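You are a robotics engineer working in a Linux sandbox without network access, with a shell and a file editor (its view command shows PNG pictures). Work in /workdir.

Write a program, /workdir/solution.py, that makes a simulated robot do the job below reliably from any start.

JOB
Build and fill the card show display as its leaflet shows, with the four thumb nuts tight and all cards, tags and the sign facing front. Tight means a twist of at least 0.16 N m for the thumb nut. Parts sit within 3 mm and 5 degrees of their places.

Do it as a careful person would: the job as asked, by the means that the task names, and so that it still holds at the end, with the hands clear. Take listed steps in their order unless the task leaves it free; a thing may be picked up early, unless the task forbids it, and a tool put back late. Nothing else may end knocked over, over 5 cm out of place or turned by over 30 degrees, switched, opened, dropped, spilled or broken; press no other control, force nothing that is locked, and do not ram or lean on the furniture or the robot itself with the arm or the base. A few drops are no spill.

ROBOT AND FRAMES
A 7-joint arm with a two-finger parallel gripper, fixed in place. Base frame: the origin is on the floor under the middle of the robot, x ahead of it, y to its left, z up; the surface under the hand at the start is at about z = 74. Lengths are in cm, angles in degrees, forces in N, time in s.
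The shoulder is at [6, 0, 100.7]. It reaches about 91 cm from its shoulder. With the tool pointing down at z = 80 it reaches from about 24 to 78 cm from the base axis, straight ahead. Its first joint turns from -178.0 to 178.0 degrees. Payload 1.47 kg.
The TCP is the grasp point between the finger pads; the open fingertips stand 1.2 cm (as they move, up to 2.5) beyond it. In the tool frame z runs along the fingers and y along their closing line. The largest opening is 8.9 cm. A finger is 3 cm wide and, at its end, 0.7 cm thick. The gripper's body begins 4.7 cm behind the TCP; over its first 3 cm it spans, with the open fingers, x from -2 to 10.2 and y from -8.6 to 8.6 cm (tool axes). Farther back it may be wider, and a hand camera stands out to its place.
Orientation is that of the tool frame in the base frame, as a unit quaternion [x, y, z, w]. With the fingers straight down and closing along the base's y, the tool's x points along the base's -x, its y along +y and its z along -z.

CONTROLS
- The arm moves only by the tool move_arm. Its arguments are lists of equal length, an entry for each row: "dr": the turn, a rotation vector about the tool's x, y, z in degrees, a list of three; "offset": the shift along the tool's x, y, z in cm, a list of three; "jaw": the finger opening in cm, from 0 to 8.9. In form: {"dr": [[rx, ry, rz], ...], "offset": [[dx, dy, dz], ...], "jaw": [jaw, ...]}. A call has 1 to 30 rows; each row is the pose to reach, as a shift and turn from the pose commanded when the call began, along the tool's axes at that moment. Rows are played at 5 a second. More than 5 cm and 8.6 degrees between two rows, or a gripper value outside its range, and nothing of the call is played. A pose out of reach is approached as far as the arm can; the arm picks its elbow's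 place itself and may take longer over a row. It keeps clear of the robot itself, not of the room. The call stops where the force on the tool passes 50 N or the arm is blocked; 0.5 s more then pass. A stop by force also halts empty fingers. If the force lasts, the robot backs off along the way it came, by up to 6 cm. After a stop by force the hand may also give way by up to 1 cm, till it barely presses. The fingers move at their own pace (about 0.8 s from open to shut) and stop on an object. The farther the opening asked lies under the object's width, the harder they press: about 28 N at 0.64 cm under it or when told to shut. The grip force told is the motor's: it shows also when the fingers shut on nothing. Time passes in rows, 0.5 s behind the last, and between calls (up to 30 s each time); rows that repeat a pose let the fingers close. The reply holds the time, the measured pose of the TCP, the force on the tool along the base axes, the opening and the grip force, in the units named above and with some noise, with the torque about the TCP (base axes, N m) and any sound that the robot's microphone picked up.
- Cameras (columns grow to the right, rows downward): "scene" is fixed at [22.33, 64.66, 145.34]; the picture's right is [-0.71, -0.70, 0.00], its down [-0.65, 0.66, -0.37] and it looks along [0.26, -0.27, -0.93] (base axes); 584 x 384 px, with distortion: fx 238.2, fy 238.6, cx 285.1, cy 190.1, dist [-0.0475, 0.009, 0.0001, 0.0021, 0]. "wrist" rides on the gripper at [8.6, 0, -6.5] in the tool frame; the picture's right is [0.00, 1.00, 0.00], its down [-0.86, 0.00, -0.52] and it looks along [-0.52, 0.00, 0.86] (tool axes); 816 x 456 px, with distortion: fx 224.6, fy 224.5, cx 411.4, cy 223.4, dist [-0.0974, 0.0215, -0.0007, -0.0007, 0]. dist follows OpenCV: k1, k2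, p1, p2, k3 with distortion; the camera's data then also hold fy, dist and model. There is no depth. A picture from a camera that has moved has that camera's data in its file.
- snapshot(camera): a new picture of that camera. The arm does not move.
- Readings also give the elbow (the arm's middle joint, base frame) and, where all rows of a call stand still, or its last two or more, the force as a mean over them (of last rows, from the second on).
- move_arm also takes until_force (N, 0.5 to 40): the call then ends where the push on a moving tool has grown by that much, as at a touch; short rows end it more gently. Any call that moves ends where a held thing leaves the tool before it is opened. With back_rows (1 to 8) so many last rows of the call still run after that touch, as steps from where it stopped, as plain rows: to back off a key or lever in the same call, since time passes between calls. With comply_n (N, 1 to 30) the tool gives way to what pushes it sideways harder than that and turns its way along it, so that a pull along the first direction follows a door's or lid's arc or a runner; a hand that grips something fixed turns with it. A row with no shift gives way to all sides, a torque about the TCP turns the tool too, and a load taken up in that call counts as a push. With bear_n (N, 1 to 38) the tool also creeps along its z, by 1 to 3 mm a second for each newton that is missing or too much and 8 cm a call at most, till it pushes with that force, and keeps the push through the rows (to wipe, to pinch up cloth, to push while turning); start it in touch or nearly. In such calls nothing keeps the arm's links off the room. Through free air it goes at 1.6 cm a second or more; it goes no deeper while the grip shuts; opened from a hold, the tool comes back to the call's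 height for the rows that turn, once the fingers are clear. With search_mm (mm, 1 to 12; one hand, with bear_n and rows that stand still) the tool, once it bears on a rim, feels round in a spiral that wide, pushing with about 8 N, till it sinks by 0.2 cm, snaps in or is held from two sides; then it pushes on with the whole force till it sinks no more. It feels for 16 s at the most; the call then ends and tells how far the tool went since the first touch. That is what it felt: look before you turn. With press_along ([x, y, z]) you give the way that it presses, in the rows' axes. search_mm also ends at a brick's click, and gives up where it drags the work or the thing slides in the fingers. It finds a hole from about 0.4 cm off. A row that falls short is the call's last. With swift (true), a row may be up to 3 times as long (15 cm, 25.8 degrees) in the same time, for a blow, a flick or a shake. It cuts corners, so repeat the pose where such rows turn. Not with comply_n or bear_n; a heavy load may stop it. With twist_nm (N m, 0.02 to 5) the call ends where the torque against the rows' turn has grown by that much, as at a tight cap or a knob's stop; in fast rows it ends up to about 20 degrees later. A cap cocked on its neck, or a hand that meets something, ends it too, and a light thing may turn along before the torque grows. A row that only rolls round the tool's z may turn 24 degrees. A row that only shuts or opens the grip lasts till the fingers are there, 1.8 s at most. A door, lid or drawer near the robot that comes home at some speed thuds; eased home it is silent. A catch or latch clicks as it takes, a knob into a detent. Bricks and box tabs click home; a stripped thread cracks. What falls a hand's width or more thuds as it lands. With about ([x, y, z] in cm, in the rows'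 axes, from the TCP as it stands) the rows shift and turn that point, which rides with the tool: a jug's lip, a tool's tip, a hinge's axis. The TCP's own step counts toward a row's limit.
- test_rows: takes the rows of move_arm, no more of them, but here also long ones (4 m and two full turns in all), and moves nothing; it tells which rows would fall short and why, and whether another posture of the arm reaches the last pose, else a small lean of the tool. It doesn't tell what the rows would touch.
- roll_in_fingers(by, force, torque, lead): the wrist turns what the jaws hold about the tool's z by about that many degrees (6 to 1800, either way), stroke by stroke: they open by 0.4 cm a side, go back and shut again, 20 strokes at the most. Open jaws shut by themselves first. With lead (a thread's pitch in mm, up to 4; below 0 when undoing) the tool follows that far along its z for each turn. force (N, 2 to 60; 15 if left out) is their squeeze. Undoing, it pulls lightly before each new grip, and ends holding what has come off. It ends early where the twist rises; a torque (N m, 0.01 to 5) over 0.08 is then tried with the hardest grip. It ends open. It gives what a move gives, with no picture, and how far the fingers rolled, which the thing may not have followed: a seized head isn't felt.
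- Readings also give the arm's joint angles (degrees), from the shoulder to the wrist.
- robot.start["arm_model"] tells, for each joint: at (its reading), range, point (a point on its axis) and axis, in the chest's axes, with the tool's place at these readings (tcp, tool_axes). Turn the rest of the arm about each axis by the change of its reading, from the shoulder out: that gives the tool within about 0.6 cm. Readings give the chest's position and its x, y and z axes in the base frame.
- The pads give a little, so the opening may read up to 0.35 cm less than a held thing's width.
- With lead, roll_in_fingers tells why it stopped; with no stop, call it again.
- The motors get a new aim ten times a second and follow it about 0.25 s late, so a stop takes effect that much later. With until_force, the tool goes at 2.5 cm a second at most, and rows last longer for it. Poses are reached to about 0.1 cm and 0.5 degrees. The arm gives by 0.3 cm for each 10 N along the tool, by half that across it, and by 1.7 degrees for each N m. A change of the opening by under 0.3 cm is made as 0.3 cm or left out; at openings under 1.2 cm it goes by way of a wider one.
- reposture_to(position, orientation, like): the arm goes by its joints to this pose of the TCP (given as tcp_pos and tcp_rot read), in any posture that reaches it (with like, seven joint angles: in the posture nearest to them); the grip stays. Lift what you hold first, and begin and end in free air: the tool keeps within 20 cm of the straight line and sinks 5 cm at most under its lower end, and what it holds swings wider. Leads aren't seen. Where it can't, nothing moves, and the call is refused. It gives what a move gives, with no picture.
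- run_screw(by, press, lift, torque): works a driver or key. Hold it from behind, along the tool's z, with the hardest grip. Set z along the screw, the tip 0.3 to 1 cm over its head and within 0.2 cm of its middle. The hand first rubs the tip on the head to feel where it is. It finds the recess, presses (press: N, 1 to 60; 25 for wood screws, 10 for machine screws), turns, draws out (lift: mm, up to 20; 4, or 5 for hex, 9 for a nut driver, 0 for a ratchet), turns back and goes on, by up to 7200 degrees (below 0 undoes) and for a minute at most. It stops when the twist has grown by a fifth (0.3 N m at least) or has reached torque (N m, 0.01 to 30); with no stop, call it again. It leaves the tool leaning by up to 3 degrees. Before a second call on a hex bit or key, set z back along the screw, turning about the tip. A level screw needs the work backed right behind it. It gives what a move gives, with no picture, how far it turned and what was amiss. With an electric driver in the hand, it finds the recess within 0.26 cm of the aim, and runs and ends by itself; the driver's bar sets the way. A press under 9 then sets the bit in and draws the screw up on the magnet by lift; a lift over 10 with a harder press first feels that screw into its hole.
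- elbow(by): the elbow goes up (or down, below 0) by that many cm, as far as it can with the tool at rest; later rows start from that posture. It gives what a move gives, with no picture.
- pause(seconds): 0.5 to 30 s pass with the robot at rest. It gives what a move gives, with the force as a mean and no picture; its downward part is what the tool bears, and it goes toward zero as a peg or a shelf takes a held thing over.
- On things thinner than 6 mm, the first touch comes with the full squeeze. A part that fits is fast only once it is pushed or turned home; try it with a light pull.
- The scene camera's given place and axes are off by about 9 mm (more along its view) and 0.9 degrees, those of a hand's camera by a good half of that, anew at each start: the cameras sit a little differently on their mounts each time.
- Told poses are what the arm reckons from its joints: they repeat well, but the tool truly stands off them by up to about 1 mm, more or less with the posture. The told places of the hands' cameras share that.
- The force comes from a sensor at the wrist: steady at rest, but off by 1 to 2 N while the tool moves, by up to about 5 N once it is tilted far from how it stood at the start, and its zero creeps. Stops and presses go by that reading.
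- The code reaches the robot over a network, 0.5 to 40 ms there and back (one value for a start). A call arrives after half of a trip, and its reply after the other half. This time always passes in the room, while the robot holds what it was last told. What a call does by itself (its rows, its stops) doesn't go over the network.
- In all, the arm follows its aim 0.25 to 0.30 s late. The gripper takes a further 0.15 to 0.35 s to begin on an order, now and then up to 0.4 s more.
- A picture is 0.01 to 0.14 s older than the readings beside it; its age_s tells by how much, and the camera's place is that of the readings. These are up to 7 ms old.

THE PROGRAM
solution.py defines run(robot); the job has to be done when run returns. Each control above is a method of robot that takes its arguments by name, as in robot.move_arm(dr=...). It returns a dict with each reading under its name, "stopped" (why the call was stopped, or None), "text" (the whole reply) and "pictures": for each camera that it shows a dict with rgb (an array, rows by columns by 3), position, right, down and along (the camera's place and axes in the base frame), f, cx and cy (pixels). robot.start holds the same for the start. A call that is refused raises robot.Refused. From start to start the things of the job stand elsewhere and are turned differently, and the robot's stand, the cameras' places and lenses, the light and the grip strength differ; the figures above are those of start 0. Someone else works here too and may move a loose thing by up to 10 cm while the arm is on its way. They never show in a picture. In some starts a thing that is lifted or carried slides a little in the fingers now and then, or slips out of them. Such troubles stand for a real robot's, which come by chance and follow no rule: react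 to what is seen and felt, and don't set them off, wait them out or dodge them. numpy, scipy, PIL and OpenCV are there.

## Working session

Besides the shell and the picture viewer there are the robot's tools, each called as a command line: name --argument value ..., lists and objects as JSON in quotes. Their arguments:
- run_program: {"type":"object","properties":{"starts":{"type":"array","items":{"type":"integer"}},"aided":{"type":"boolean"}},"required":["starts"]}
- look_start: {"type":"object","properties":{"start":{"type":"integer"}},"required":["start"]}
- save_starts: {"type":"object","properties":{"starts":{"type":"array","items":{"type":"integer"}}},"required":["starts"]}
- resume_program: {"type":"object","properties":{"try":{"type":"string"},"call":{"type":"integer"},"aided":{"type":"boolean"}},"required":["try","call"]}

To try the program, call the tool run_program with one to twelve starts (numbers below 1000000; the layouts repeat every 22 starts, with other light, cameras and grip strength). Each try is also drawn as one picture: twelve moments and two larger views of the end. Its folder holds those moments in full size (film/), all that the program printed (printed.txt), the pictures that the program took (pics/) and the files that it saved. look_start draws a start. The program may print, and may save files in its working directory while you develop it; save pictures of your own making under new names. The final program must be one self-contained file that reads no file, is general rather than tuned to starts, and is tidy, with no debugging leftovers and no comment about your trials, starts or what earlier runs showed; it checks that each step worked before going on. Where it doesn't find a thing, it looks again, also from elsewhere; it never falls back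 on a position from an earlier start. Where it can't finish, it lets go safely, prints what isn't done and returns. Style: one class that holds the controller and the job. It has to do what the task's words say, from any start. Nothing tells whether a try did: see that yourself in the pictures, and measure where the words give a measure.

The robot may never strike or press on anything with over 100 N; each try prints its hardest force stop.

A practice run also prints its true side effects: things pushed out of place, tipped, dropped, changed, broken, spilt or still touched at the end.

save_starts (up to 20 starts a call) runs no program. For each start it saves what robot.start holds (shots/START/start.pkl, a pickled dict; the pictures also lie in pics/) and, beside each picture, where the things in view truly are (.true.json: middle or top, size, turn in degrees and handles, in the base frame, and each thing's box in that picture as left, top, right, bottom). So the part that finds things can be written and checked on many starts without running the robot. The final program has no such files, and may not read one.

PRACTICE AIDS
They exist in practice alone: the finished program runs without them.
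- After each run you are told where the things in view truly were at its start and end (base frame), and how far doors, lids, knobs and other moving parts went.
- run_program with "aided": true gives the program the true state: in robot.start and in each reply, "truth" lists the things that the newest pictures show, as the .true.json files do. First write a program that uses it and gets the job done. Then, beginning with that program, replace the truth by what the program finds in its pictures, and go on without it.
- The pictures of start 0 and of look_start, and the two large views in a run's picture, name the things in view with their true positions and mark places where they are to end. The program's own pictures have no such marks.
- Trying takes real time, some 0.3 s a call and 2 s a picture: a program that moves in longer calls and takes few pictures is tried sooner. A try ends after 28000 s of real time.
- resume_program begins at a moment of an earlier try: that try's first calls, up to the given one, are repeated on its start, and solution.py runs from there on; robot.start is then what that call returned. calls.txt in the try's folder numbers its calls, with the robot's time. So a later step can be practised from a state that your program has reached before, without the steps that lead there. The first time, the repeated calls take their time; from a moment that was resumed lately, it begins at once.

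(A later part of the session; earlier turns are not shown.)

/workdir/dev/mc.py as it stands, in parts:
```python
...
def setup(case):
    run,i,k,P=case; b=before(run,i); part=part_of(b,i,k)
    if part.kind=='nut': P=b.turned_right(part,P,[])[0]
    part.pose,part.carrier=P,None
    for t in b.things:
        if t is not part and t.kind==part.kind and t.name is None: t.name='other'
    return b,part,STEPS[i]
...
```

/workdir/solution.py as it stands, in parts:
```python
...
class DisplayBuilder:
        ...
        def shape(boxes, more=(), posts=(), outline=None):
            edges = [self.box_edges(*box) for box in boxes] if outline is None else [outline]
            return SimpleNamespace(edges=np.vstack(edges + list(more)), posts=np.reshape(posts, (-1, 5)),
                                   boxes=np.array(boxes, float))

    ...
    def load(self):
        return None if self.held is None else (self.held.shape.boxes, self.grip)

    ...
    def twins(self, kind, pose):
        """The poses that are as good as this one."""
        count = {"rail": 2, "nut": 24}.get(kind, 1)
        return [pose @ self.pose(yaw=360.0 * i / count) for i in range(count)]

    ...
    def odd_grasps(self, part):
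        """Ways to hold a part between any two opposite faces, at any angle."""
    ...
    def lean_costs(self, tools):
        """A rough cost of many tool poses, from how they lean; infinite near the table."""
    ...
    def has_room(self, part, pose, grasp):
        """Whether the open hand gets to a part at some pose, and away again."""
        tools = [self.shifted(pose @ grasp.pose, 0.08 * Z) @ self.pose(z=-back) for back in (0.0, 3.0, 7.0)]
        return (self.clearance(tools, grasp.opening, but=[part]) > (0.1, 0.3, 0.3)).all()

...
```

```bash
cd /workdir && cat dev/mc.py dev/mcr.sh dev/rm.py dev/debug.py dev/build.sh
```

```text
"""mc.py gen n | run [idx..] : fallen parts and whether there is a plan for them"""
from off import *
import copy,glob
RUNS=[os.path.basename(d) for d in sorted(glob.glob('/workdir/runs/037_*')+glob.glob('/workdir/runs/042_*')) if os.path.exists(d+'/state_orange_card.pkl')]
_c={}
def before(run,i):
    tag='explored' if i==0 else STEPS[i-1][0].replace(' ','_')
    b=DisplayBuilder.__new__(DisplayBuilder); b.__dict__.update(pickle.load(open(f'/workdir/runs/{run}/state_{tag}.pkl','rb')))
    if run not in _c: _c[run]=pickle.load(open(f'/workdir/runs/{run}/rec.pkl','rb'))
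    b.now=_c[run]; b.shapes=b.make_shapes(); b.unreached=[]
    for t in b.things: t.shape=b.shapes[t.kind]; t.__dict__.setdefault('doubtful',False)
    b.view=b.make_view(_c[run]['pictures']['wrist']); b.robot=Fake(None); b.chk=lambda *a:''; b.now=dict(b.now); b.now['joint angles']=[0]*7
    return b
def part_of(b,i,k=0):
    P=[t for t in b.things if t.kind==STEPS[i][1] and t.name in (None,STEPS[i][0])]
    return P[k%len(P)]
def rest(b,part,pose,rng,tip=True):
    mid=b.weight_point(part); out=part.shape.edges[:,:3]; c=b.carry(pose,mid); R=pose[:3,:3]
    for sig in (0.2,0.1,0.04,0.015) if tip else (0,):
        v=rng.normal(0,sig,(400,3))*[1,1,0]; v[0]=0
        Rs=Rotation.from_rotvec(v).as_matrix()@R; pts=c+(out-mid)@Rs.transpose(0,2,1)
        rise=(b.heights(pts,part,0.1)-pts[...,2]).max(1); k=np.argmin(rise+0.02*norm(v,axis=1)); R=Rs[k]; c=c+rise[k]*Z
    P=np.eye(4); P[:3,:3]=R; P[:3,3]=c-R@mid; return P
def gen(n,seed=0):
    rng=np.random.default_rng(seed); L=[]
    while len(L)<n:
        run=rng.choice(RUNS); i=int(rng.integers(18)); b=before(run,i); k=int(rng.integers(4)); part=part_of(b,i,k)
        if part.kind=='rail' and rng.random()<.0: continue
        a,z=part.pose[:3,3],b.seat(STEPS[i])[:3,3]
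        for _ in range(30):
            u=rng.uniform(0,1)**1.7; p=a+u*(z-a)+rng.normal(0,{'card':5,'rail':2}.get(part.kind,3),3)
            roll={'nut':rng.choice([0,48,90,180],p=[.4,.15,.15,.3]),'rail':rng.choice([0,0,90,-90,180])}.get(part.kind,rng.choice([90,-90]))
            yaw=b.yaw_of(part.pose)+(rng.normal(0,20) if part.kind=='rail' else rng.uniform(-180,180))
            P=rest(b,part,b.pose(p[0],p[1],80,yaw)@b.stood(part.kind,roll=roll),rng,part.kind!='nut')
            c=b.carry(P,b.weight_point(part)); pts=b.carry(P,part.shape.edges[:,:3]); h=b.heights(pts,part,.1); touch=pts[pts[:,2]-h<.12]
            if c[2]>82 or len(touch)<2: continue
            if part.kind=='nut':
                if np.ptp(h[pts[:,2]<pts[:,2].min()+.3])>.1 or abs(pts[:,2].min()-b.heights(c[None],part)[0])>.1: continue
            else:
                hull=cv2.convexHull((touch[:,:2]-c[:2]).astype(np.float32))
                if cv2.pointPolygonTest(hull,(0.,0.),True)<-.1 or abs(P[2,1])<.75 and part.kind!='rail': continue
            if b.room(part,[b.shifted(P,.1*Z)])[0]<-.25 : continue
            L.append((str(run),i,k,P)); break
    return L
def setup(case):
    run,i,k,P=case; b=before(run,i); part=part_of(b,i,k)
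    if part.kind=='nut': P=b.turned_right(part,P,[])[0]
    part.pose,part.carrier=P,None
    for t in b.things:
        if t is not part and t.kind==part.kind and t.name is None: t.name='other'
    return b,part,STEPS[i]
def outcome(case):
    b,part,step=setup(case); res=[]
    class D(Exception): pass
    def pick(s,p,g): raise D('room' if p is not part else 'usual' if s.detour is None else 'detour')
    def drag(s,p,w): raise D('drag')
    def shove(s,p,w): raise D('shove')
    DisplayBuilder.pick=pick; DisplayBuilder.drag=drag; DisplayBuilder.shove=shove; DisplayBuilder.log=lambda *a:None
    try: b.fetch(step)
    except D as d: return str(d)
    except RuntimeError as e: return 'NONE'
def top(case,size=330,R=17):
    b,part,step=setup(case); c=b.carry(part.pose,b.weight_point(part)); im=np.full((size,size,3),60,np.uint8); k=size/2/R
    sg=np.array(list(itertools.product((-1.,1.),repeat=3))); B=[]
    for t in b.things:
        for m,ax,h in zip(*b.solids([(t.shape.boxes,t.pose)])): B.append((m+(sg*h)@ax.T,t))
    for box,t in sorted(B,key=lambda x:x[0][:,2].max()+(99 if x[1] is part else -50*(x[1].kind=='leaflet'))):
        uv=np.c_[size/2-(box[:,1]-c[1])*k,size/2-(box[:,0]-c[0])*k]; g=int(min(255,90+(box[:,2].max()-74)*16))
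        H=cv2.convexHull(np.rint(uv).astype(np.int32)); cv2.fillConvexPoly(im,H,(0,0,255) if t is part else (90,40,40) if t.kind=='leaflet' else (g,g,g)); cv2.polylines(im,[H],True,(0,0,0))
    return im,'%s z%.1f t%d d%d'%(part.kind,c[2],np.degrees(np.arccos(np.clip(part.pose[2,2],-1,1))),b.distance(part.pose))
if __name__=='__main__':
    if sys.argv[1]=='gen':
        L=[]
        b=before('042_start157',10); t=part_of(b,10); P=b.pose(32.9,48.3,b.table,-63)@b.stood('tag',roll=90); L.append(('042_start157',10,0,P))
        b=before('042_start164',7); P=b.named['kit tray'].pose@b.pose(-2-1.4-.45-1.25,6,.9,90+90)@b.pose(yaw=0)@b.stood('nut',roll=90,yaw=0); L.append(('042_start164',7,0,P))
        pickle.dump(L+gen(int(sys.argv[2])),open('/workdir/dev/mc.pkl','wb'))
    L=pickle.load(open('/workdir/dev/mc.pkl','rb'))
    if sys.argv[1]=='run':
        for n in eval(sys.argv[2]):
            t=time.time(); o=outcome(L[n]); print(n,STEPS[L[n][1]][1],o,'%.0f'%(time.time()-t),flush=True)
    if sys.argv[1]=='show':
        ims=[]
        for n in eval(sys.argv[2]):
            im,tx=top(L[n]); cv2.putText(im,'%d %s'%(n,tx),(3,14),0,.45,(0,255,255)); ims.append(im)
        sheet(ims,5)
#!/bin/bash
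# mcr.sh out list : two workers
cd /workdir; export OMP_NUM_THREADS=1 OPENBLAS_NUM_THREADS=1
python3 dev/mc.py run "list($2)[0::2]" > /tmp/mc_a.txt 2>&1 &
sleep 1; python3 dev/mc.py run "list($2)[1::2]" > /tmp/mc_b.txt 2>&1; wait
sort -n /tmp/mc_a.txt /tmp/mc_b.txt > dev/$1
awk '{print $2,$3}' dev/$1 | sort | uniq -c | awk '{printf "%s:%s=%s ",$2,$3,$1}'; echo; awk '$3=="NONE"{printf "%s,",$1}' dev/$1; echo; awk '$4>m{m=$4} END{print "max time",m}' dev/$1
#!/usr/bin/env python3
# rm.py run tag body [run tag body ...] : one resume program for several moments
import sys,re,os
a=sys.argv[1:]; out="def run(robot):\n    c=robot.start.get('clock',0)\n    try:\n"
for run,tag,body in zip(a[::3],a[1::3],a[2::3]):
    d='/workdir/runs/'+run; t,n=map(int,re.search(r'\[(\d+)\] SAVED %s call (\d+)'%tag,open(d+'/log.txt').read()).groups())
    off=len(re.findall(r'(?m)^ *\d',open(d+'/calls.txt').read()))-len(open(d+'/calls.log').readlines())
    print('resume',run,'at',n+off,'t',t)
    out+=f"        if abs(c-{t})<2:\n            b=Dbg.resume(robot,'{d}/state_{tag}.pkl')\n            def go(i,toss=None): b.toss=toss; b.do(STEPS[i])\n            {body}\n            return\n"
out+="        print('NO MOMENT',c)\n    except Exception: b.log('FAIL',traceback.format_exc()); print(traceback.format_exc()[-200:])\n"
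open('/workdir/dev/r2.py','w').write(out); os.system('/workdir/dev/build.sh dev/r2.py')


import pickle, time, os, sys, traceback
class Dbg(DisplayBuilder):
    nview=0
    def log(s,*a):
        with open('log.txt','a') as f: print('[%.0f]'%s.now['clock'],*[np.array2string(x,precision=2,suppress_small=True,max_line_width=250) if isinstance(x,np.ndarray) else (round(float(x),3) if isinstance(x,(float,np.floating)) else x) for x in a],file=f)
    ncall=0
    def call(s,control,**a):
        try: r=super().call(control,**a)
        except RuntimeError as e:
            with open('rec.pkl','ab') as f: pickle.dump((control,a,str(e)),f)
            raise
        s.ncall+=1
        with open('rec.pkl','ab') as f:
            if s.ncall==1: pickle.dump(dict(s.robot.start),f)
            pickle.dump((control,a,dict(r,held=s.held and (s.held.kind,s.held.name,s.grip),jaw=s.jaw,mount_error=s.mount_error,table=s.table,world=s.snapshot_world() if control=='snapshot' else None)),f)
        with open('calls.log','a') as f:
            print(s.ncall,control,sys._getframe(2).f_code.co_name,{k:(v if k not in('dr','offset','jaw') else (len(v),np.round(v[-1],2).tolist())) for k,v in a.items()},'|',' ; '.join(l for l in r['text'].split('\n') if not l.startswith(('chest','elbow','joints allow'))),file=f)
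        return r
    def save(s,tag):
        d={k:v for k,v in s.__dict__.items() if k not in('robot','now','view')}
        pickle.dump(d,open('state_%s.pkl'%tag,'wb')); s.log('SAVED',tag,'call',s.ncall)
    @classmethod
    def resume(cls,robot,path):
        s=cls.__new__(cls); s.__dict__.update(pickle.load(open(path,'rb'))); s.robot=robot; s.now=robot.start; s.ncall=0; s.patch(); s.view=s.make_view(pickle.load(open('/workdir/'+path.split('/workdir/')[-1].rsplit('/',1)[0]+'/rec.pkl','rb'))['pictures']['wrist']); return s
    def patch(s):
        s.shapes=s.make_shapes()
        for t in s.things: t.shape=s.shapes[t.kind]; t.__dict__.setdefault('doubtful',False)
        for k,v in dict(dice=np.random.default_rng(1),width=0.0,detour=None,unreached=[],disturbed=False).items(): s.__dict__.setdefault(k,v)
    toss=None
    def pick(s,part,grasp):
        super().pick(part,grasp)
        if s.toss is None or s.detour is not None: return
        (lift,*a),s.toss=s.toss,None
        s.slide(lift*Z,1.5); s.move(s.aim@s.twists(a))
        part.pose=s.tool()@s.grip; s.held=None; s.lost=part; s.jaw=s.width+1.5
        s.rows(np.array([[0,0,-1.5*i,0,0,0] for i in (0,0,0,1,2,3)],float))
        raise RuntimeError('TOSSED')
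    T={}
    def do(s,step):
        tag=step[0].replace(' ','_'); first=not os.path.exists('state_%s.pkl'%tag)
        if first and STEPS.index(step) in s.T: s.toss=s.T[STEPS.index(step)]
        super().do(step)
        if first: s.save(tag)
    def explore(s): super().explore(); s.save('explored')
    def look_over(s): s.log('TILTS',s.tilts()); super().look_over(); s.log('END',s.tilts(),[t.name for t in s.things if t.loose])
    def put(s,rest):
        super().put(rest); s.nt+=1; s.save('put%d'%s.nt)
    def find_lost(s,step):
        super().find_lost(step); s.nt+=1; s.save('found%d'%s.nt)
    def true(s,word,near=None):
        L=[t for t in s.now.get('truth') or [] if word in t['name']]
        if not L: return None
        near=s.tool()[:3,3] if near is None else near
        return min(L,key=lambda t:norm(np.array(t['centre'])-near))
    WORD={'side':'stepped','rail':'rail','nut':'nut','card':'card slab','tag':'tag','sign':'sign'}
    def chk(s,part=None):
        pose=s.tool()@s.grip if part is None else part.pose; part=part or s.held
        c=s.carry(pose,np.array([0,0,part.shape.boxes[:,1,2].max()/2])); t=s.true(s.WORD[part.kind],c)
        if not t: return 'T:-'
        d=(np.array(t['centre'])-[0,0,TABLE-s.table]-c)@pose[:3,:3]
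        return 'T:%.1f %.1f %.1f tilt %d%s'%(*d,t['tilt'],' !!' if norm(d)>.4 or t['tilt']>2 else '')
    def snapshot_world(s):
        ix=lambda c: None if c is None else [i for i,t in enumerate(s.things) if t is c][0]
        return [(t.kind,t.name,t.pose,ix(t.carrier),t is s.held,t is s.lost) for t in s.things]
    nt=0
    def trouble(s):
        s.nt+=1; s.save('retry%d'%s.nt); return [(t['name'],t['centre'],t['yaw'],t['tilt']) for t in s.now.get('truth') or [] if t['tilt']>8 and 'rail' not in t['name']]
    def fm(s): return np.array(s.now.get('mean force',s.now['wrist_force'])),np.array(s.now['moment'])
    def tilts(s):
        T={}
        for c in ('scene','wrist'):
            for t in s.robot.snapshot(camera=c).get('truth') or []: T[t['name'][:3]]=t['tilt']
            s.ncall+=1
            with open('rec.pkl','ab') as f: pickle.dump(('x',{},'-'),f)
            with open('calls.log','a') as f: print(s.ncall,'tilts',file=f)
        return ' '.join('%s%d'%kv for kv in T.items() if kv[1])
#!/bin/bash
# usage: build.sh [extra dev file]
cd /workdir; cat src/*.py > dev/main.py
if [ -n "$1" ]; then cat dev/main.py dev/debug.py "$@" > solution.py; else grep -v '^ *self\.log(' dev/main.py > solution.py; fi
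python3 -c "import ast;ast.parse(open('solution.py').read())"
```

```bash
cd /workdir && dev/build.sh && python3 dev/lint.py | grep -v "no doc"; cp dev/clean_045.py solution.py; cd dev; cat > why9.py <<'E'
from mc import *
L=pickle.load(open('/workdir/dev/mc.pkl','rb'))
b,part,step=setup(L[147])
G=b.odd_grasps(part)
import collections
print(collections.Counter((round(g.width,2),round(g.cost/10)*10) for g in G))
print(part.shape.boxes)
for w in (1.6,1.5,2.5):
    n=0;m=0
    for P in b.twins('nut',part.pose):
        for g in G:
            if abs(g.width-w)<.01 and np.isfinite(b.lean_costs((P@g.pose)[None])[0]):
                m+=1
                n+=b.has_room(part,P,g)
    print(w,m,n)
E
python3 why9.py
```

```text
2256 lines; 0 double blanks
Counter({(np.float64(1.5), 10): 648, (np.float64(2.5), 10): 624, (np.float64(2.5), 50): 88, (np.float64(1.5), 50): 64, (np.float64(1.6), 50): 40, (np.float64(1.6), 10): 8})
[[[-0.9  -0.9   0.5 ]
  [ 0.9   0.9   1.5 ]]

 [[-0.57 -0.57  0.  ]
  [ 0.57  0.57  0.5 ]]]
1.6 720 18
1.5 0 0
2.5 3888 12
```

```bash
cd /workdir && cat src/60_hand.py
```

```text
    # ------------------------------------------------------------------ grasps

    def grasps(self, kind):
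        """The usual ways to hold a part: the tool's pose in its frame, its width, the opening before."""
        _, thickness, height = SIZES[kind]
        tip, ways = self.fingertip(thickness), []
        if kind == "nut":
            ways = [(4.0 * abs(x), self.hand((0.0, 0.0, 0.25 + tip), heading) @ self.pose(x))
                    for heading in range(0, 360, 15) for x in (0.0, 0.7, -0.7)]
        for heading, sign in ((0.0, 1.0), (180.0, -1.0)) * (kind != "nut"):
            if kind == "side":
                ways += [(abs(lean) / 5.0, self.hand((2.7, 0.0, 5.9), heading, sign * lean) @ self.pose(z=1.5 - tip))
                         for lean in (0, 10, -10, 20, -20)]
            elif kind == "rail":
                ways += [(abs(x) + 4.0 * (z > 1.0), self.hand((x, 0.0, z + tip), heading))
                         for x in (0.0, 1.5, -1.5, 3.0, -3.0) for z in (0.45, 1.4)]
            elif kind == "card":
                for lean in (0, 10, -10, 20, -20, 30, -30, 45, -45, 60, -60, 75, -75):
                    pads = self.hand((2.5 * np.sin(np.radians(lean)), 0.0, height - 1.6 - abs(lean) / 75.0),
                                     heading, sign * lean)
                    if sign * lean <= 10:
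                        ways.append((abs(lean) / 6.0, pads @ self.pose(z=1.5 - tip)))
            else:
                for lean in (0, 10, -10, 20, -20, 30, -30):
                    low = GRIP_HEIGHT[kind] + 1.5 * abs(np.sin(np.radians(lean)))
                    ways.append((abs(lean) / 4.0, self.hand((0.0, 0.0, low), heading, sign * lean)
                                 @ self.pose(z=-tip)))
        spares = ((0.0, 2.8), (2.0, 1.6)) if kind == "card" else ((0.0, 1.6), (2.0, 0.8))
        return [SimpleNamespace(cost=cost + extra, pose=pose, width=thickness, opening=max(1.8, thickness + spare))
                for cost, pose in ways for extra, spare in spares]

    def strain(self, tool, part, opening, width=None):
        """How awkward it is to take or leave a part at a tool pose; infinite if it can't be."""
        stretch = max(self.stretch(self.shifted(tool, 2.5 * Z)), self.stretch(tool @ self.pose(z=-4.0)))
        if stretch > ARM_SPAN - 0.3 or tool[2, 2] > -0.2 or abs(tool[2, 1]) > (0.9 if part.kind == "rail" else 0.7):
            return np.inf
        shut = self.clearance([tool], width or SIZES[part.kind][1], but=[part])[0]
        gaps = self.clearance([tool, self.shifted(tool, 0.9 * Z)], opening, but=[part])
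        angles = self.posture(tool) if min(shut, gaps[0]) >= 0.1 else None
        if angles is None or angles[5] < 5.0 or abs(angles[4]) > 130.0:
            return np.inf
        roll = max(abs(angles[6]), abs(angles[6] + self.wrap(self.wrist_roll(tool) - angles[6])))
        if roll > 165.0 and self.lean(tool) > STEEP:
            return np.inf
        failed = sum(norm(self.between(other, tool) / np.repeat([15.0, 20.0], 3)) < 1.0 for other in self.unreached)
        return (6.0 * max(0.0, 1.0 - gaps[1]) + max(0.0, roll - 145.0) / 15.0 + roll / 200.0 + 30.0 * failed
                + max(0.0, angles[3] - 140.0) / 4.0 + max(0.0, 20.0 - angles[5]) / 2.0
                + 0.7 * max(0.0, stretch - ARM_SPAN + 3.0))

    def seat_strain(self, tool, part):
        """The strain of leaving a part; a nut's strokes should swing the camera past the robot."""
        strain = self.strain(tool, part, self.release_opening(part))
        return strain + (abs(self.wrist_roll(tool) + 90.0) / 10.0 if part.kind == "nut" else 0.0)

    def best_grasp(self, part, seats, start=None):
        """The cost of the cheapest usual grasp that takes a part to one of seats, and that grasp."""
        start = part.pose if start is None else start
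        best = np.inf, None
        for grasp in sorted(self.grasps(part.kind), key=lambda grasp: grasp.cost):
            cost = grasp.cost
            if cost < best[0]:
                cost += self.strain(start @ grasp.pose, part, grasp.opening)
            if cost < best[0] and seats:
                cost += min(self.seat_strain(seat @ grasp.pose, part) for seat in seats)
            if cost < best[0]:
                best = cost, grasp
        return best

    @staticmethod
    def release_opening(part):
        return max(1.8, SIZES[part.kind][1] + 1.0)

    # ------------------------------------------------------------------ seats

    def stud(self, side, level):
        x, z = STUDS[level == "upper"]
        return self.carry(self.named[side + " side"].pose, np.array([x, 0.0, z]))

    def seat(self, step):
        """The pose in which a step's part ends, from where its carriers are now."""
        name, kind, carrier, x, y = step
        base = self.named[carrier].pose
        if kind == "side":
            return base @ self.pose(x, y, PLINTH_TOP - ENTRY[kind], 90.0)
        if kind == "rail":
            left, right = (self.stud(side, name.split()[0]) for side in ("left", "right"))
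            return self.pose(*(left + right) / 2, np.degrees(np.arctan2(*(right - left)[1::-1])))
        if kind == "nut":
            level, side, _ = name.split()
            return self.pose(*self.stud(side, level) + SIZES["rail"][2] * Z)
        return base @ self.pose(x, y, PLINTH_TOP - ENTRY[kind])

    def twins(self, kind, pose):
        """The poses that are as good as this one."""
        count = {"rail": 2, "nut": 24}.get(kind, 1)
        return [pose @ self.pose(yaw=360.0 * i / count) for i in range(count)]

    # ------------------------------------------------------------------ taking and setting down

    def update(self, thing, views, rough=False):
        """Refits a standing thing, with all it carries; tells whether it is where it was."""
        probe = self.probe(thing)
        support = self.refit(probe, views, rough)
        moved = self.between(thing.pose, probe.pose)
        self.log("  update", thing.name or thing.kind, support, self.support(probe, views, True), moved)
        if (support < (0.35 if thing.kind == "nut" else 0.5) or norm(moved[:2]) > 0.9
                or self.support(probe, views, crosswise=True) < 0.35):
            return False
        self.relocate(thing, probe.pose)
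        return True

    def watch(self, view, slack=0.4):
        """Refits the held part in the fingers, where it may have swung, sunk or slid aside by slack."""
        tips = view.tool @ self.pose(z=self.fingertip(self.width) - 0.3)
        probe, kept = self.probe(self.held), self.probe(self.held)
        probe.pose = kept.pose = view.tool @ self.grip
        self.sweep(probe, [view], (slack, 0, 1.0, 0, 10.0, 0), (5, 1, 11, 1, 21, 1), tips, 1.5)
        support, least = (self.fit(one, [view], (slack / 4, 0.05, 0.2, 0.2, 1.0, 0.2), tips) for one in (probe, kept))
        if self.held.kind != "rail" and support < least + 0.15:
            probe, support = kept, least
        self.log("  watch", support, self.support(probe, [view], True), self.between(view.tool @ self.grip, probe.pose), self.chk())
        if support > 0.5:
            self.grip = inv(view.tool) @ probe.pose

    def held_by_faces(self):
        return self.width == SIZES[self.held.kind][1]

    def station_of(self, thing):
        return thing if thing.carrier is None else self.station_of(thing.carrier)

    def behind(self, part, grasp):
        """How far a part reaches back from the TCP in a grasp."""
        return -self.carry(inv(grasp.pose), part.shape.edges[:, :3])[:, 2].min()

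    def approach(self, part, grasp):
        """Brings the open hand over a part and makes sure of its place."""
        self.log("pick", part.name, grasp.pose[:3, 3], -(part.pose @ grasp.pose)[2, :3], grasp.width, grasp.opening)
        self.jaw = grasp.opening
        back = self.behind(part, grasp) + 5.5 + STUD_LENGTH * (part.kind == "side")
        self.travel(self.within_reach(part.pose @ grasp.pose @ self.pose(z=-back)))
        view = self.look()
        if part.carrier is None and not self.update(part, [view], rough=part.pose[2, 2] > 0.7):
            self.lost = part
            raise RuntimeError("it isn't where it was")
        if part.carrier is not None and not self.align(self.station_of(part), [view]):
            self.search(self.station_of(part))
            raise RuntimeError("its tray isn't where it was")

    def feel_ground(self, goal, grasp):
        """The goal, at the height where the shut fingertips just clear what the part lies on."""
        if not self.slide(-1.2 * Z, 0.05, until_force=2.5):
            return goal
        growth = (self.fingertip(grasp.width) - self.fingertip(grasp.opening)) * -goal[2, 2]
        self.log("  ground", self.tool()[2, 3] + growth + 0.05 - goal[2, 3], *self.fm())
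        return self.shifted(goal, (self.tool()[2, 3] + growth + 0.05 - goal[2, 3]) * Z)

    def pick(self, part, grasp):
        """Grips a part and lifts it; the opening tells whether the fingers have it."""
        self.approach(part, grasp)
        goal = part.pose @ grasp.pose
        under = self.clearance([self.shifted(goal, -0.15 * Z)], grasp.width, but=[part])[0]
        thin = part.carrier is None and under < 0.0
        self.travel(goal @ self.pose(z=-self.behind(part, grasp) - 3.3))
        missed = self.move(self.shifted(goal, 0.5 * thin * Z), 0.4, until_force=6.0)
        if not missed:
            goal = self.feel_ground(goal, grasp) if thin else goal
            self.home_in(goal)
            self.set_jaw(0.0)
            self.log("  gripped", self.opening(), *self.fm(), self.between(goal, self.tool()), np.array(self.now["joint angles"]))
            missed = not 0.9 * grasp.width - 0.08 < self.opening() < grasp.width + 0.15
        if missed:
            self.set_jaw(grasp.opening)
            self.move(self.within_reach(self.aim @ self.pose(z=-4.0)), 1.0)
            self.lost = part
            raise RuntimeError("the fingers missed it")
        slip = self.between(self.tool(), goal) * [1.0, 0.0, 1.0, 0.0, 1.0, 0.0]
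        self.held, self.grip, self.width, part.carrier = part, self.twists(slip) @ inv(grasp.pose), grasp.width, None
        self.draw_out(HOLDER_DEPTH.get(part.kind, 0.5) + 0.8)
        self.log("  lifted", self.opening(), *self.fm(), self.chk())

    def draw_out(self, height):
        """Lifts the held part straight up. Where it binds the hand gives way, and at last lets go."""
        top = self.aim[2, 3] + height
        for _ in range(4):
            if not self.slide((top - self.aim[2, 3]) * Z, 0.2, comply_n=2.0, until_force=4.0):
                return
            self.log("  binds", top - self.aim[2, 3], *self.fm())
            self.rows(np.zeros((5, 6)), comply_n=2.0)
        self.drop_hold()
        raise RuntimeError("it is stuck")

    def drop_hold(self):
        """Lets the held part go where it is; how it comes to lie is then to be seen."""
        part, self.held.pose = self.held, self.tool() @ self.grip
        self.release(part, self.width)
        self.travel(self.vantage(self.carry(part.pose, self.weight_point(part)), 26.0))
        self.lost = part

    def above(self, seat, height, x=0.0, y=0.0):
        """The tool's pose that holds the part over a seat, x along it and y across it."""
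        across = seat[:3, 1]
        return self.shifted(seat, x * np.cross(across, Z) + y * across + height * Z) @ inv(self.grip)

    def height_over(self, seat):
        return (self.tool() @ self.grip - seat)[2, 3]

    def hover(self, seat, carrier, entry):
        """Brings the held part over seat(), as seen from there; gives that seat."""
        part, station = self.held, self.station_of(carrier)
        twin = min(self.twins(part.kind, np.eye(4)),
                   key=lambda twin: self.seat_strain(seat() @ twin @ inv(self.grip), part))
        for _ in range(3):
            self.travel(self.within_reach(self.above(seat() @ twin, entry + 8.0)))
            if self.align(station, [self.look()]):
                break
            self.search(station)
        else:
            raise RuntimeError(f"the {station.name} isn't where it is seen")
        self.travel(self.above(seat() @ twin, entry + (2.5 if part.kind in HOLDER_DEPTH else 1.8)))
        view = self.look()
        self.log("  held", self.chk())
        if part.kind == "rail" or not self.held_by_faces():
            self.watch(view)
        self.align(station, [view], 0.15)
        if carrier.kind == "rail":
            self.update(carrier, [view])
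        return seat() @ twin

    @staticmethod
    def corners(part):
        length, _, height = SIZES[part.kind]
        return np.array([(x, 0.0, z) for x in (-length / 2, length / 2) for z in (0.0, height)])

    @staticmethod
    def weight_point(part):
        return np.array([0.8, 0.0, 2.9]) if part.kind == "side" else SIZES[part.kind][2] / 2 * Z

    def touch_rim(self, seat, rim, pitch, gap):
        """Touches down beside the slot with the held part pitched; gives its supposed pose then."""
        pose = seat @ self.pose(pitch=pitch)
        lowest = self.carry(pose, self.corners(self.held))[:, 2].min()
        if self.move(self.above(pose, rim + gap - lowest, y=RIM_ASIDE[self.held.kind]), 1.0, until_force=6.0):
            raise RuntimeError("it met something")
        if not self.slide(-(gap + 0.8 + abs(pitch) / 5.0) * Z, 0.08, until_force=3.0):
            raise RuntimeError("the slot's rim isn't felt")
        touch = self.tool() @ self.grip
        self.slide((0.5 + abs(pitch) / 5.0) * Z, 0.5)
        return touch

    def feel_foot(self, seat, entry, gap, thorough):
        """Feels how far the held part has slid and swung in the fingers, by its foot's corners."""
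        corners, pitches = self.corners(self.held), np.arange(-6.0, 6.1, 0.25)
        rim = self.carry(seat, corners)[:, 2].min() + entry
        weight = self.weight_point(self.held)
        swings = [self.pose(*weight, pitch=pitch) @ self.pose(*-weight) for pitch in pitches]
        for _ in range(5):
            touches, pitch = [self.touch_rim(seat, rim, 0.0, gap)], 0.0
            slid = self.carry(touches[0], corners)[:, 2].min() - rim
            self.log("  rim", slid, self.chk())
            if self.held.kind != "nut" and self.held_by_faces() and (thorough or slid > 0.12):
                touches += [self.touch_rim(seat, rim + slid, pitch, 0.7) for pitch in (6.0, -6.0)]
                lowest = np.array([[self.carry(touch @ swing, corners)[:, 2].min() for touch in touches]
                                   for swing in swings])
                best = np.argmin(lowest.std(1) + 0.002 * np.abs(pitches))
                self.grip, slid, pitch = self.grip @ swings[best], lowest[best].mean() - rim, pitches[best]
                self.log("  swung", pitch, lowest[best] - rim)
            self.grip = inv(self.tool()) @ self.shifted(self.tool() @ self.grip, -slid * Z)
            self.log("  felt", self.chk())
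            if abs(pitch) < 3.0:
                return
            gap, thorough = 1.0, True

    def tap_in(self, seat, entry, taps, home):
        """Taps the held part round its seat till it goes in, and pushes it down to home."""
        jams = 0
        for x, y in taps:
            self.home_in(self.above(seat, entry + 0.35, x, y))
            self.slide(-0.9 * Z, 0.05, until_force=4.5)
            self.log("  tap", np.array([x, y]), self.height_over(seat) - entry)
            if self.height_over(seat) < entry - 0.13:
                self.slide(-(self.height_over(seat) + 0.5) * Z, 0.1, until_force=6.5, comply_n=2.0)
                self.log("  home", self.between(seat, self.tool() @ self.grip), *self.fm())
                if self.height_over(seat) < home:
                    return True
            depth = entry - self.height_over(seat)
            self.draw_out(max(0.3, depth + 0.35))
            jams += depth > 0.4
            if jams == 2 or depth < -0.2:
                break
        return False

    def slot_in(self, seat, entry, home=0.25):
        """Stands the held side, card, tag or sign in its slot, at least as low as home."""
        rounds = [TAPS[:9], TAPS[:25], TAPS[:25], TAPS] if self.held_by_faces() else [EDGE_TAPS]
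        for attempt, taps in enumerate(rounds):
            self.feel_foot(seat, entry, 2.5, attempt > 0)
            if self.tap_in(seat, entry, taps, home):
                return
            self.draw_out(2.2)
        raise RuntimeError("it doesn't go into its slot")

    def set_rail(self, seat):
        """Taps the held rail round its studs till both are in its holes, and pushes it down.

        With one end on a stud's top it can swing in the fingers unfelt, so a picture has to tell.
        """
        entry = ENTRY["rail"]
        for x, y, yaw in RAIL_TAPS:
            self.home_in(self.above(seat @ self.pose(yaw=yaw), entry + 0.35, x, y), 0.07, 0.25)
            self.slide(-0.9 * Z, 0.05, until_force=4.5)
            if self.height_over(seat) < entry - 0.13:
                self.slide((entry - 0.6 - self.height_over(seat)) * Z, 0.05, until_force=5.0)
                self.watch(self.look(), 0.04)
            depth, tilt = entry - self.height_over(seat), STUD_SPAN * abs((self.tool() @ self.grip)[2, 0])
            self.log("  tap", np.array([x, y, yaw]), depth, tilt, self.chk())
            if depth - tilt > 0.27:
                for force in (6.5, 15.0):
                    self.slide(-(self.height_over(seat) + 0.5) * Z, 0.1, until_force=force, comply_n=2.0)
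                    self.log("  home", self.between(seat, self.tool() @ self.grip), *self.fm())
                    if self.height_over(seat) < HOME["rail"]:
                        return
                break
            self.draw_out(max(0.3, depth + tilt + 0.35))
            if depth < -0.2:
                break
        raise RuntimeError("it doesn't go onto its studs")

    def start_nut(self, seat):
        """Sets the held nut on the first turn of its stud."""
        self.feel_foot(seat, ENTRY["nut"], 1.5, False)
        if not self.tap_in(seat, ENTRY["nut"], TAPS[:9], HOME["nut"]):
            self.home_in(self.above(seat, ENTRY["nut"] + 0.3))
            self.rows(np.zeros((3, 6)), bear_n=8.0, search_mm=4.0)
            self.log("  search", self.between(seat, self.tool() @ self.grip))
            if self.height_over(seat) > HOME["nut"]:
                raise RuntimeError("it doesn't go onto its stud")

    def tighten(self, nut):
        """Rolls a started nut down its stud, and makes sure that it takes the twist."""
        self.jaw = SIZES["nut"][1] + 1.2
        goal = min((self.hand(nut.pose[:3, 3] + (0.85 + self.fingertip(2.4)) * Z, heading)
                    for heading in range(0, 360, 15)), key=lambda tool: self.seat_strain(tool, nut))
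        self.travel(self.shifted(goal, 3.5 * Z))
        if self.move(goal, 0.5, until_force=6.0):
            raise RuntimeError("the fingers met something")
        self.home_in(goal)
        for _ in range(6):
            reply = self.call("roll_in_fingers", by=1800.0, force=15.0, torque=NUT_TWIST, lead=1.0)
            self.log("  roll", reply["text"].split("]]")[-1].split("\n"), self.between(nut.pose, self.tool()))
            if reply["stopped"]:
                self.set_jaw(0.0)
                nut.loose = not self.move(self.aim @ self.pose(yaw=12.0), twist_nm=PROOF_TWIST)
                self.log("  tight", not nut.loose, *self.fm())
                self.set_jaw(SIZES["nut"][1] + 1.0)
                if not nut.loose:
                    return self.release(nut, SIZES["nut"][1])
        raise RuntimeError("it doesn't get tight")

    def release(self, part, width):
        """Opens a little first, so that the fingers steady the part, and draws the hand back."""
        self.held = None
        if part.kind in HOLDER_DEPTH:
            self.set_jaw(width + 0.3)
            self.call("pause", seconds=0.5)
        self.set_jaw(np.clip(width + 1.0, 1.8, OPEN))
        self.move(self.within_reach(self.aim @ self.pose(z=-7.0 if part.kind == "side" else -4.0)), 1.0)

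    # ------------------------------------------------------------------ standing parts steady

    @staticmethod
    def sway(part, lean, height):
        """How far back a flat part is at some height when it leans on its slot's rim."""
        return np.sign(lean) * PLAY / 2 + (height - ENTRY[part.kind]) * np.tan(np.radians(lean))

    def nudge(self, part, tool, lean):
        """The tool's pose, shifted across a flat part so that one finger pushes it to this lean."""
        _, thickness, height = SIZES[part.kind]
        local, opening, way = inv(part.pose) @ tool, self.release_opening(part), np.sign(lean)
        pad = self.carry(local, np.array([
            (x, -way * np.sign(local[1, 1]) * opening / 2, self.fingertip(opening) - back)
            for x in (-1.4, 1.4) for back in np.linspace(0.1, 3.0, 30)]))
        pad = pad[pad[:, 2] < height]
        gaps = way * (self.sway(part, lean, pad[:, 2]) - pad[:, 1]) - thickness / 2
        return self.shifted(tool, way * gaps.min() * part.pose[:3, 1])

    def straddle(self, part):
        """A free tool pose with the fingertips on both sides of a flat part's top, or None."""
        opening, height = self.release_opening(part), SIZES[part.kind][2]
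        options = []
        for heading, roll, tilt in itertools.product((0.0, 180.0), (0, 15, 25, 32, 40, -15, -25, -32, -40),
                                                     (0, 10, -10, 20, -20)):
            tips = self.pose(roll=roll) @ self.hand((0.0, 0.0, 0.0), heading, tilt)
            tips[2, 3] = height - 0.65 - opening / 2 * abs(tips[2, 1]) + 1.3 * abs(tips[2, 0])
            options.append((abs(roll) / 4.0 + abs(tilt) / 4.0,
                            part.pose @ tips @ self.pose(z=-self.fingertip(opening))))
        best = np.inf, None
        for cost, tool in sorted(options, key=lambda option: option[0]):
            if cost < best[0]:
                cost += self.strain(tool, part, opening)
            if cost < best[0]:
                way = [self.nudge(part, tool, lean) for lean in self.leans(part)] + [tool @ self.pose(z=-3.0)]
                if self.clearance(way, opening, but=[part]).min() > 0.25:
                    best = cost, tool
        return best[1]

    @staticmethod
    def full_lean(part):
        return np.degrees(PLAY / ENTRY[part.kind])

    def leans(self, part):
        return -0.75 * self.full_lean(part), RESTING_LEAN[part.kind]

    def steady(self, part, tool, top, trim):
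        """Leaves a flat part, whose top stands off by top, resting lightly on its slot's back rim.

        Bolt upright it only balances on its thin foot, and the least jolt would tip it as far as
        the slot lets it. A push to the front levers its foot to the back; then it is pushed back,
        farther by trim.
        """
        tool = (self.nudge(part, tool, 0.01) + self.nudge(part, tool, -0.01)) / 2
        start = self.shifted(tool, top * part.pose[:3, 1])
        self.jaw, self.disturbed = self.release_opening(part), True
        self.travel(self.within_reach(start @ self.pose(z=-3.0)))
        if self.move(start, 0.5, until_force=4.0):
            raise RuntimeError("the fingers met something")
        for lean in self.leans(part):
            goal = self.shifted(self.nudge(part, tool, lean), (lean > 0.0) * trim * part.pose[:3, 1])
            self.move(goal, 0.15, until_force=4.0)
            self.log("  nudge", lean, self.between(goal, self.tool())[:3], self.chk(part))
        self.move(self.shifted(tool, self.sway(part, lean, SIZES[part.kind][2]) * part.pose[:3, 1]), 0.3)
        self.move(self.within_reach(self.aim @ self.pose(z=-4.0)), 1.0)

    def stance(self, part, views, least):
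        """How far back the top of a part in its seat stands off, or None if it isn't seen there."""
        self.align(self.station_of(part), views, 0.3)
        pivot, found = part.pose @ self.pose(z=ENTRY[part.kind] / 2), []
        for lean in np.linspace(-1.0, 1.0, 13) if part.kind in FLAT else [0.0]:
            probe = self.probe(part)
            probe.pose = pivot @ self.pose(roll=lean * self.full_lean(part)) @ inv(pivot) @ part.pose
            if part.kind not in FLAT:
                self.sweep(probe, views, (0, 0, 0.3, 0, 0, 0), (1, 1, 5, 1, 1, 1))
            support = self.fit(probe, views, (0.1, 0.05, 0.15, 0.1 + 0.9 * (part.kind in FLAT), 0.3, 0.5), pivot)
            found.append((support, self.between(part.pose, probe.pose @ self.pose(z=SIZES[part.kind][2]))[1]))
        support, top = max(found)
        self.log("  stance", part.name, support, top, self.chk(part))
        return top if support > least else None

    def over(self, part):
        """A free tool pose just above a part, with the camera in line with it, or None."""
        tools = [part.pose @ self.hand((0.0, 0.0, part.shape.boxes[:, 1, 2].max() + height), heading)
                 for heading in (0.0, 180.0) for height in (5.5, 7.5)]
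        tools = [tool for tool in map(self.within_reach, tools)
                 if self.clearance([tool], self.jaw)[0] > 1.2 and self.stretch(tool) > ARM_FOLD]
        return min(tools, default=None, key=lambda tool: self.strain(tool, part, self.jaw) + tool[2, 3] / 2.0
                   + norm(self.between(self.aim, tool)[3:]) / 60.0)

    def examine(self, part, count=3):
        """The stance of a part in its seat. From above alone, a thin top's two edges look alike."""
        tool, views, top = self.over(part), [], None
        if tool is not None:
            self.travel(tool)
            views.append(self.look())
        if views and part.kind not in ("side", "tag", "sign"):
            top = self.stance(part, views, 0.75)
        if top is None:
            views += self.sights(part, count - len(views))
            top = self.stance(part, views, 0.36 if part.kind == "side" else 0.5)
        if top is None:
            self.lost = self.named.pop(part.name)
            raise RuntimeError("it isn't seen in its place")
        return top

    def inspect(self, part):
        """Makes sure that a part sits in its seat, and sets it right; one that still leans stays loose."""
        top, trim = self.examine(part), 0.0
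        if part.kind not in FLAT:
            return
        for lean in [GOOD_LEAN[part.kind]] * 4 + [LEAN_LIMIT[part.kind]] * 5:
            limit = self.sway(part, lean, SIZES[part.kind][2])
            tool = self.straddle(part) if part.loose or abs(top) > limit else None
            if tool is None:
                break
            self.steady(part, tool, top, trim)
            top, part.loose = self.examine(part), False
            trim = np.clip(trim - 0.04 * np.sign(top), -0.15, 0.15)
        limit = self.sway(part, LEAN_LIMIT[part.kind], SIZES[part.kind][2])
        part.loose = abs(top) > limit and abs(self.examine(part, 5)) > limit
```

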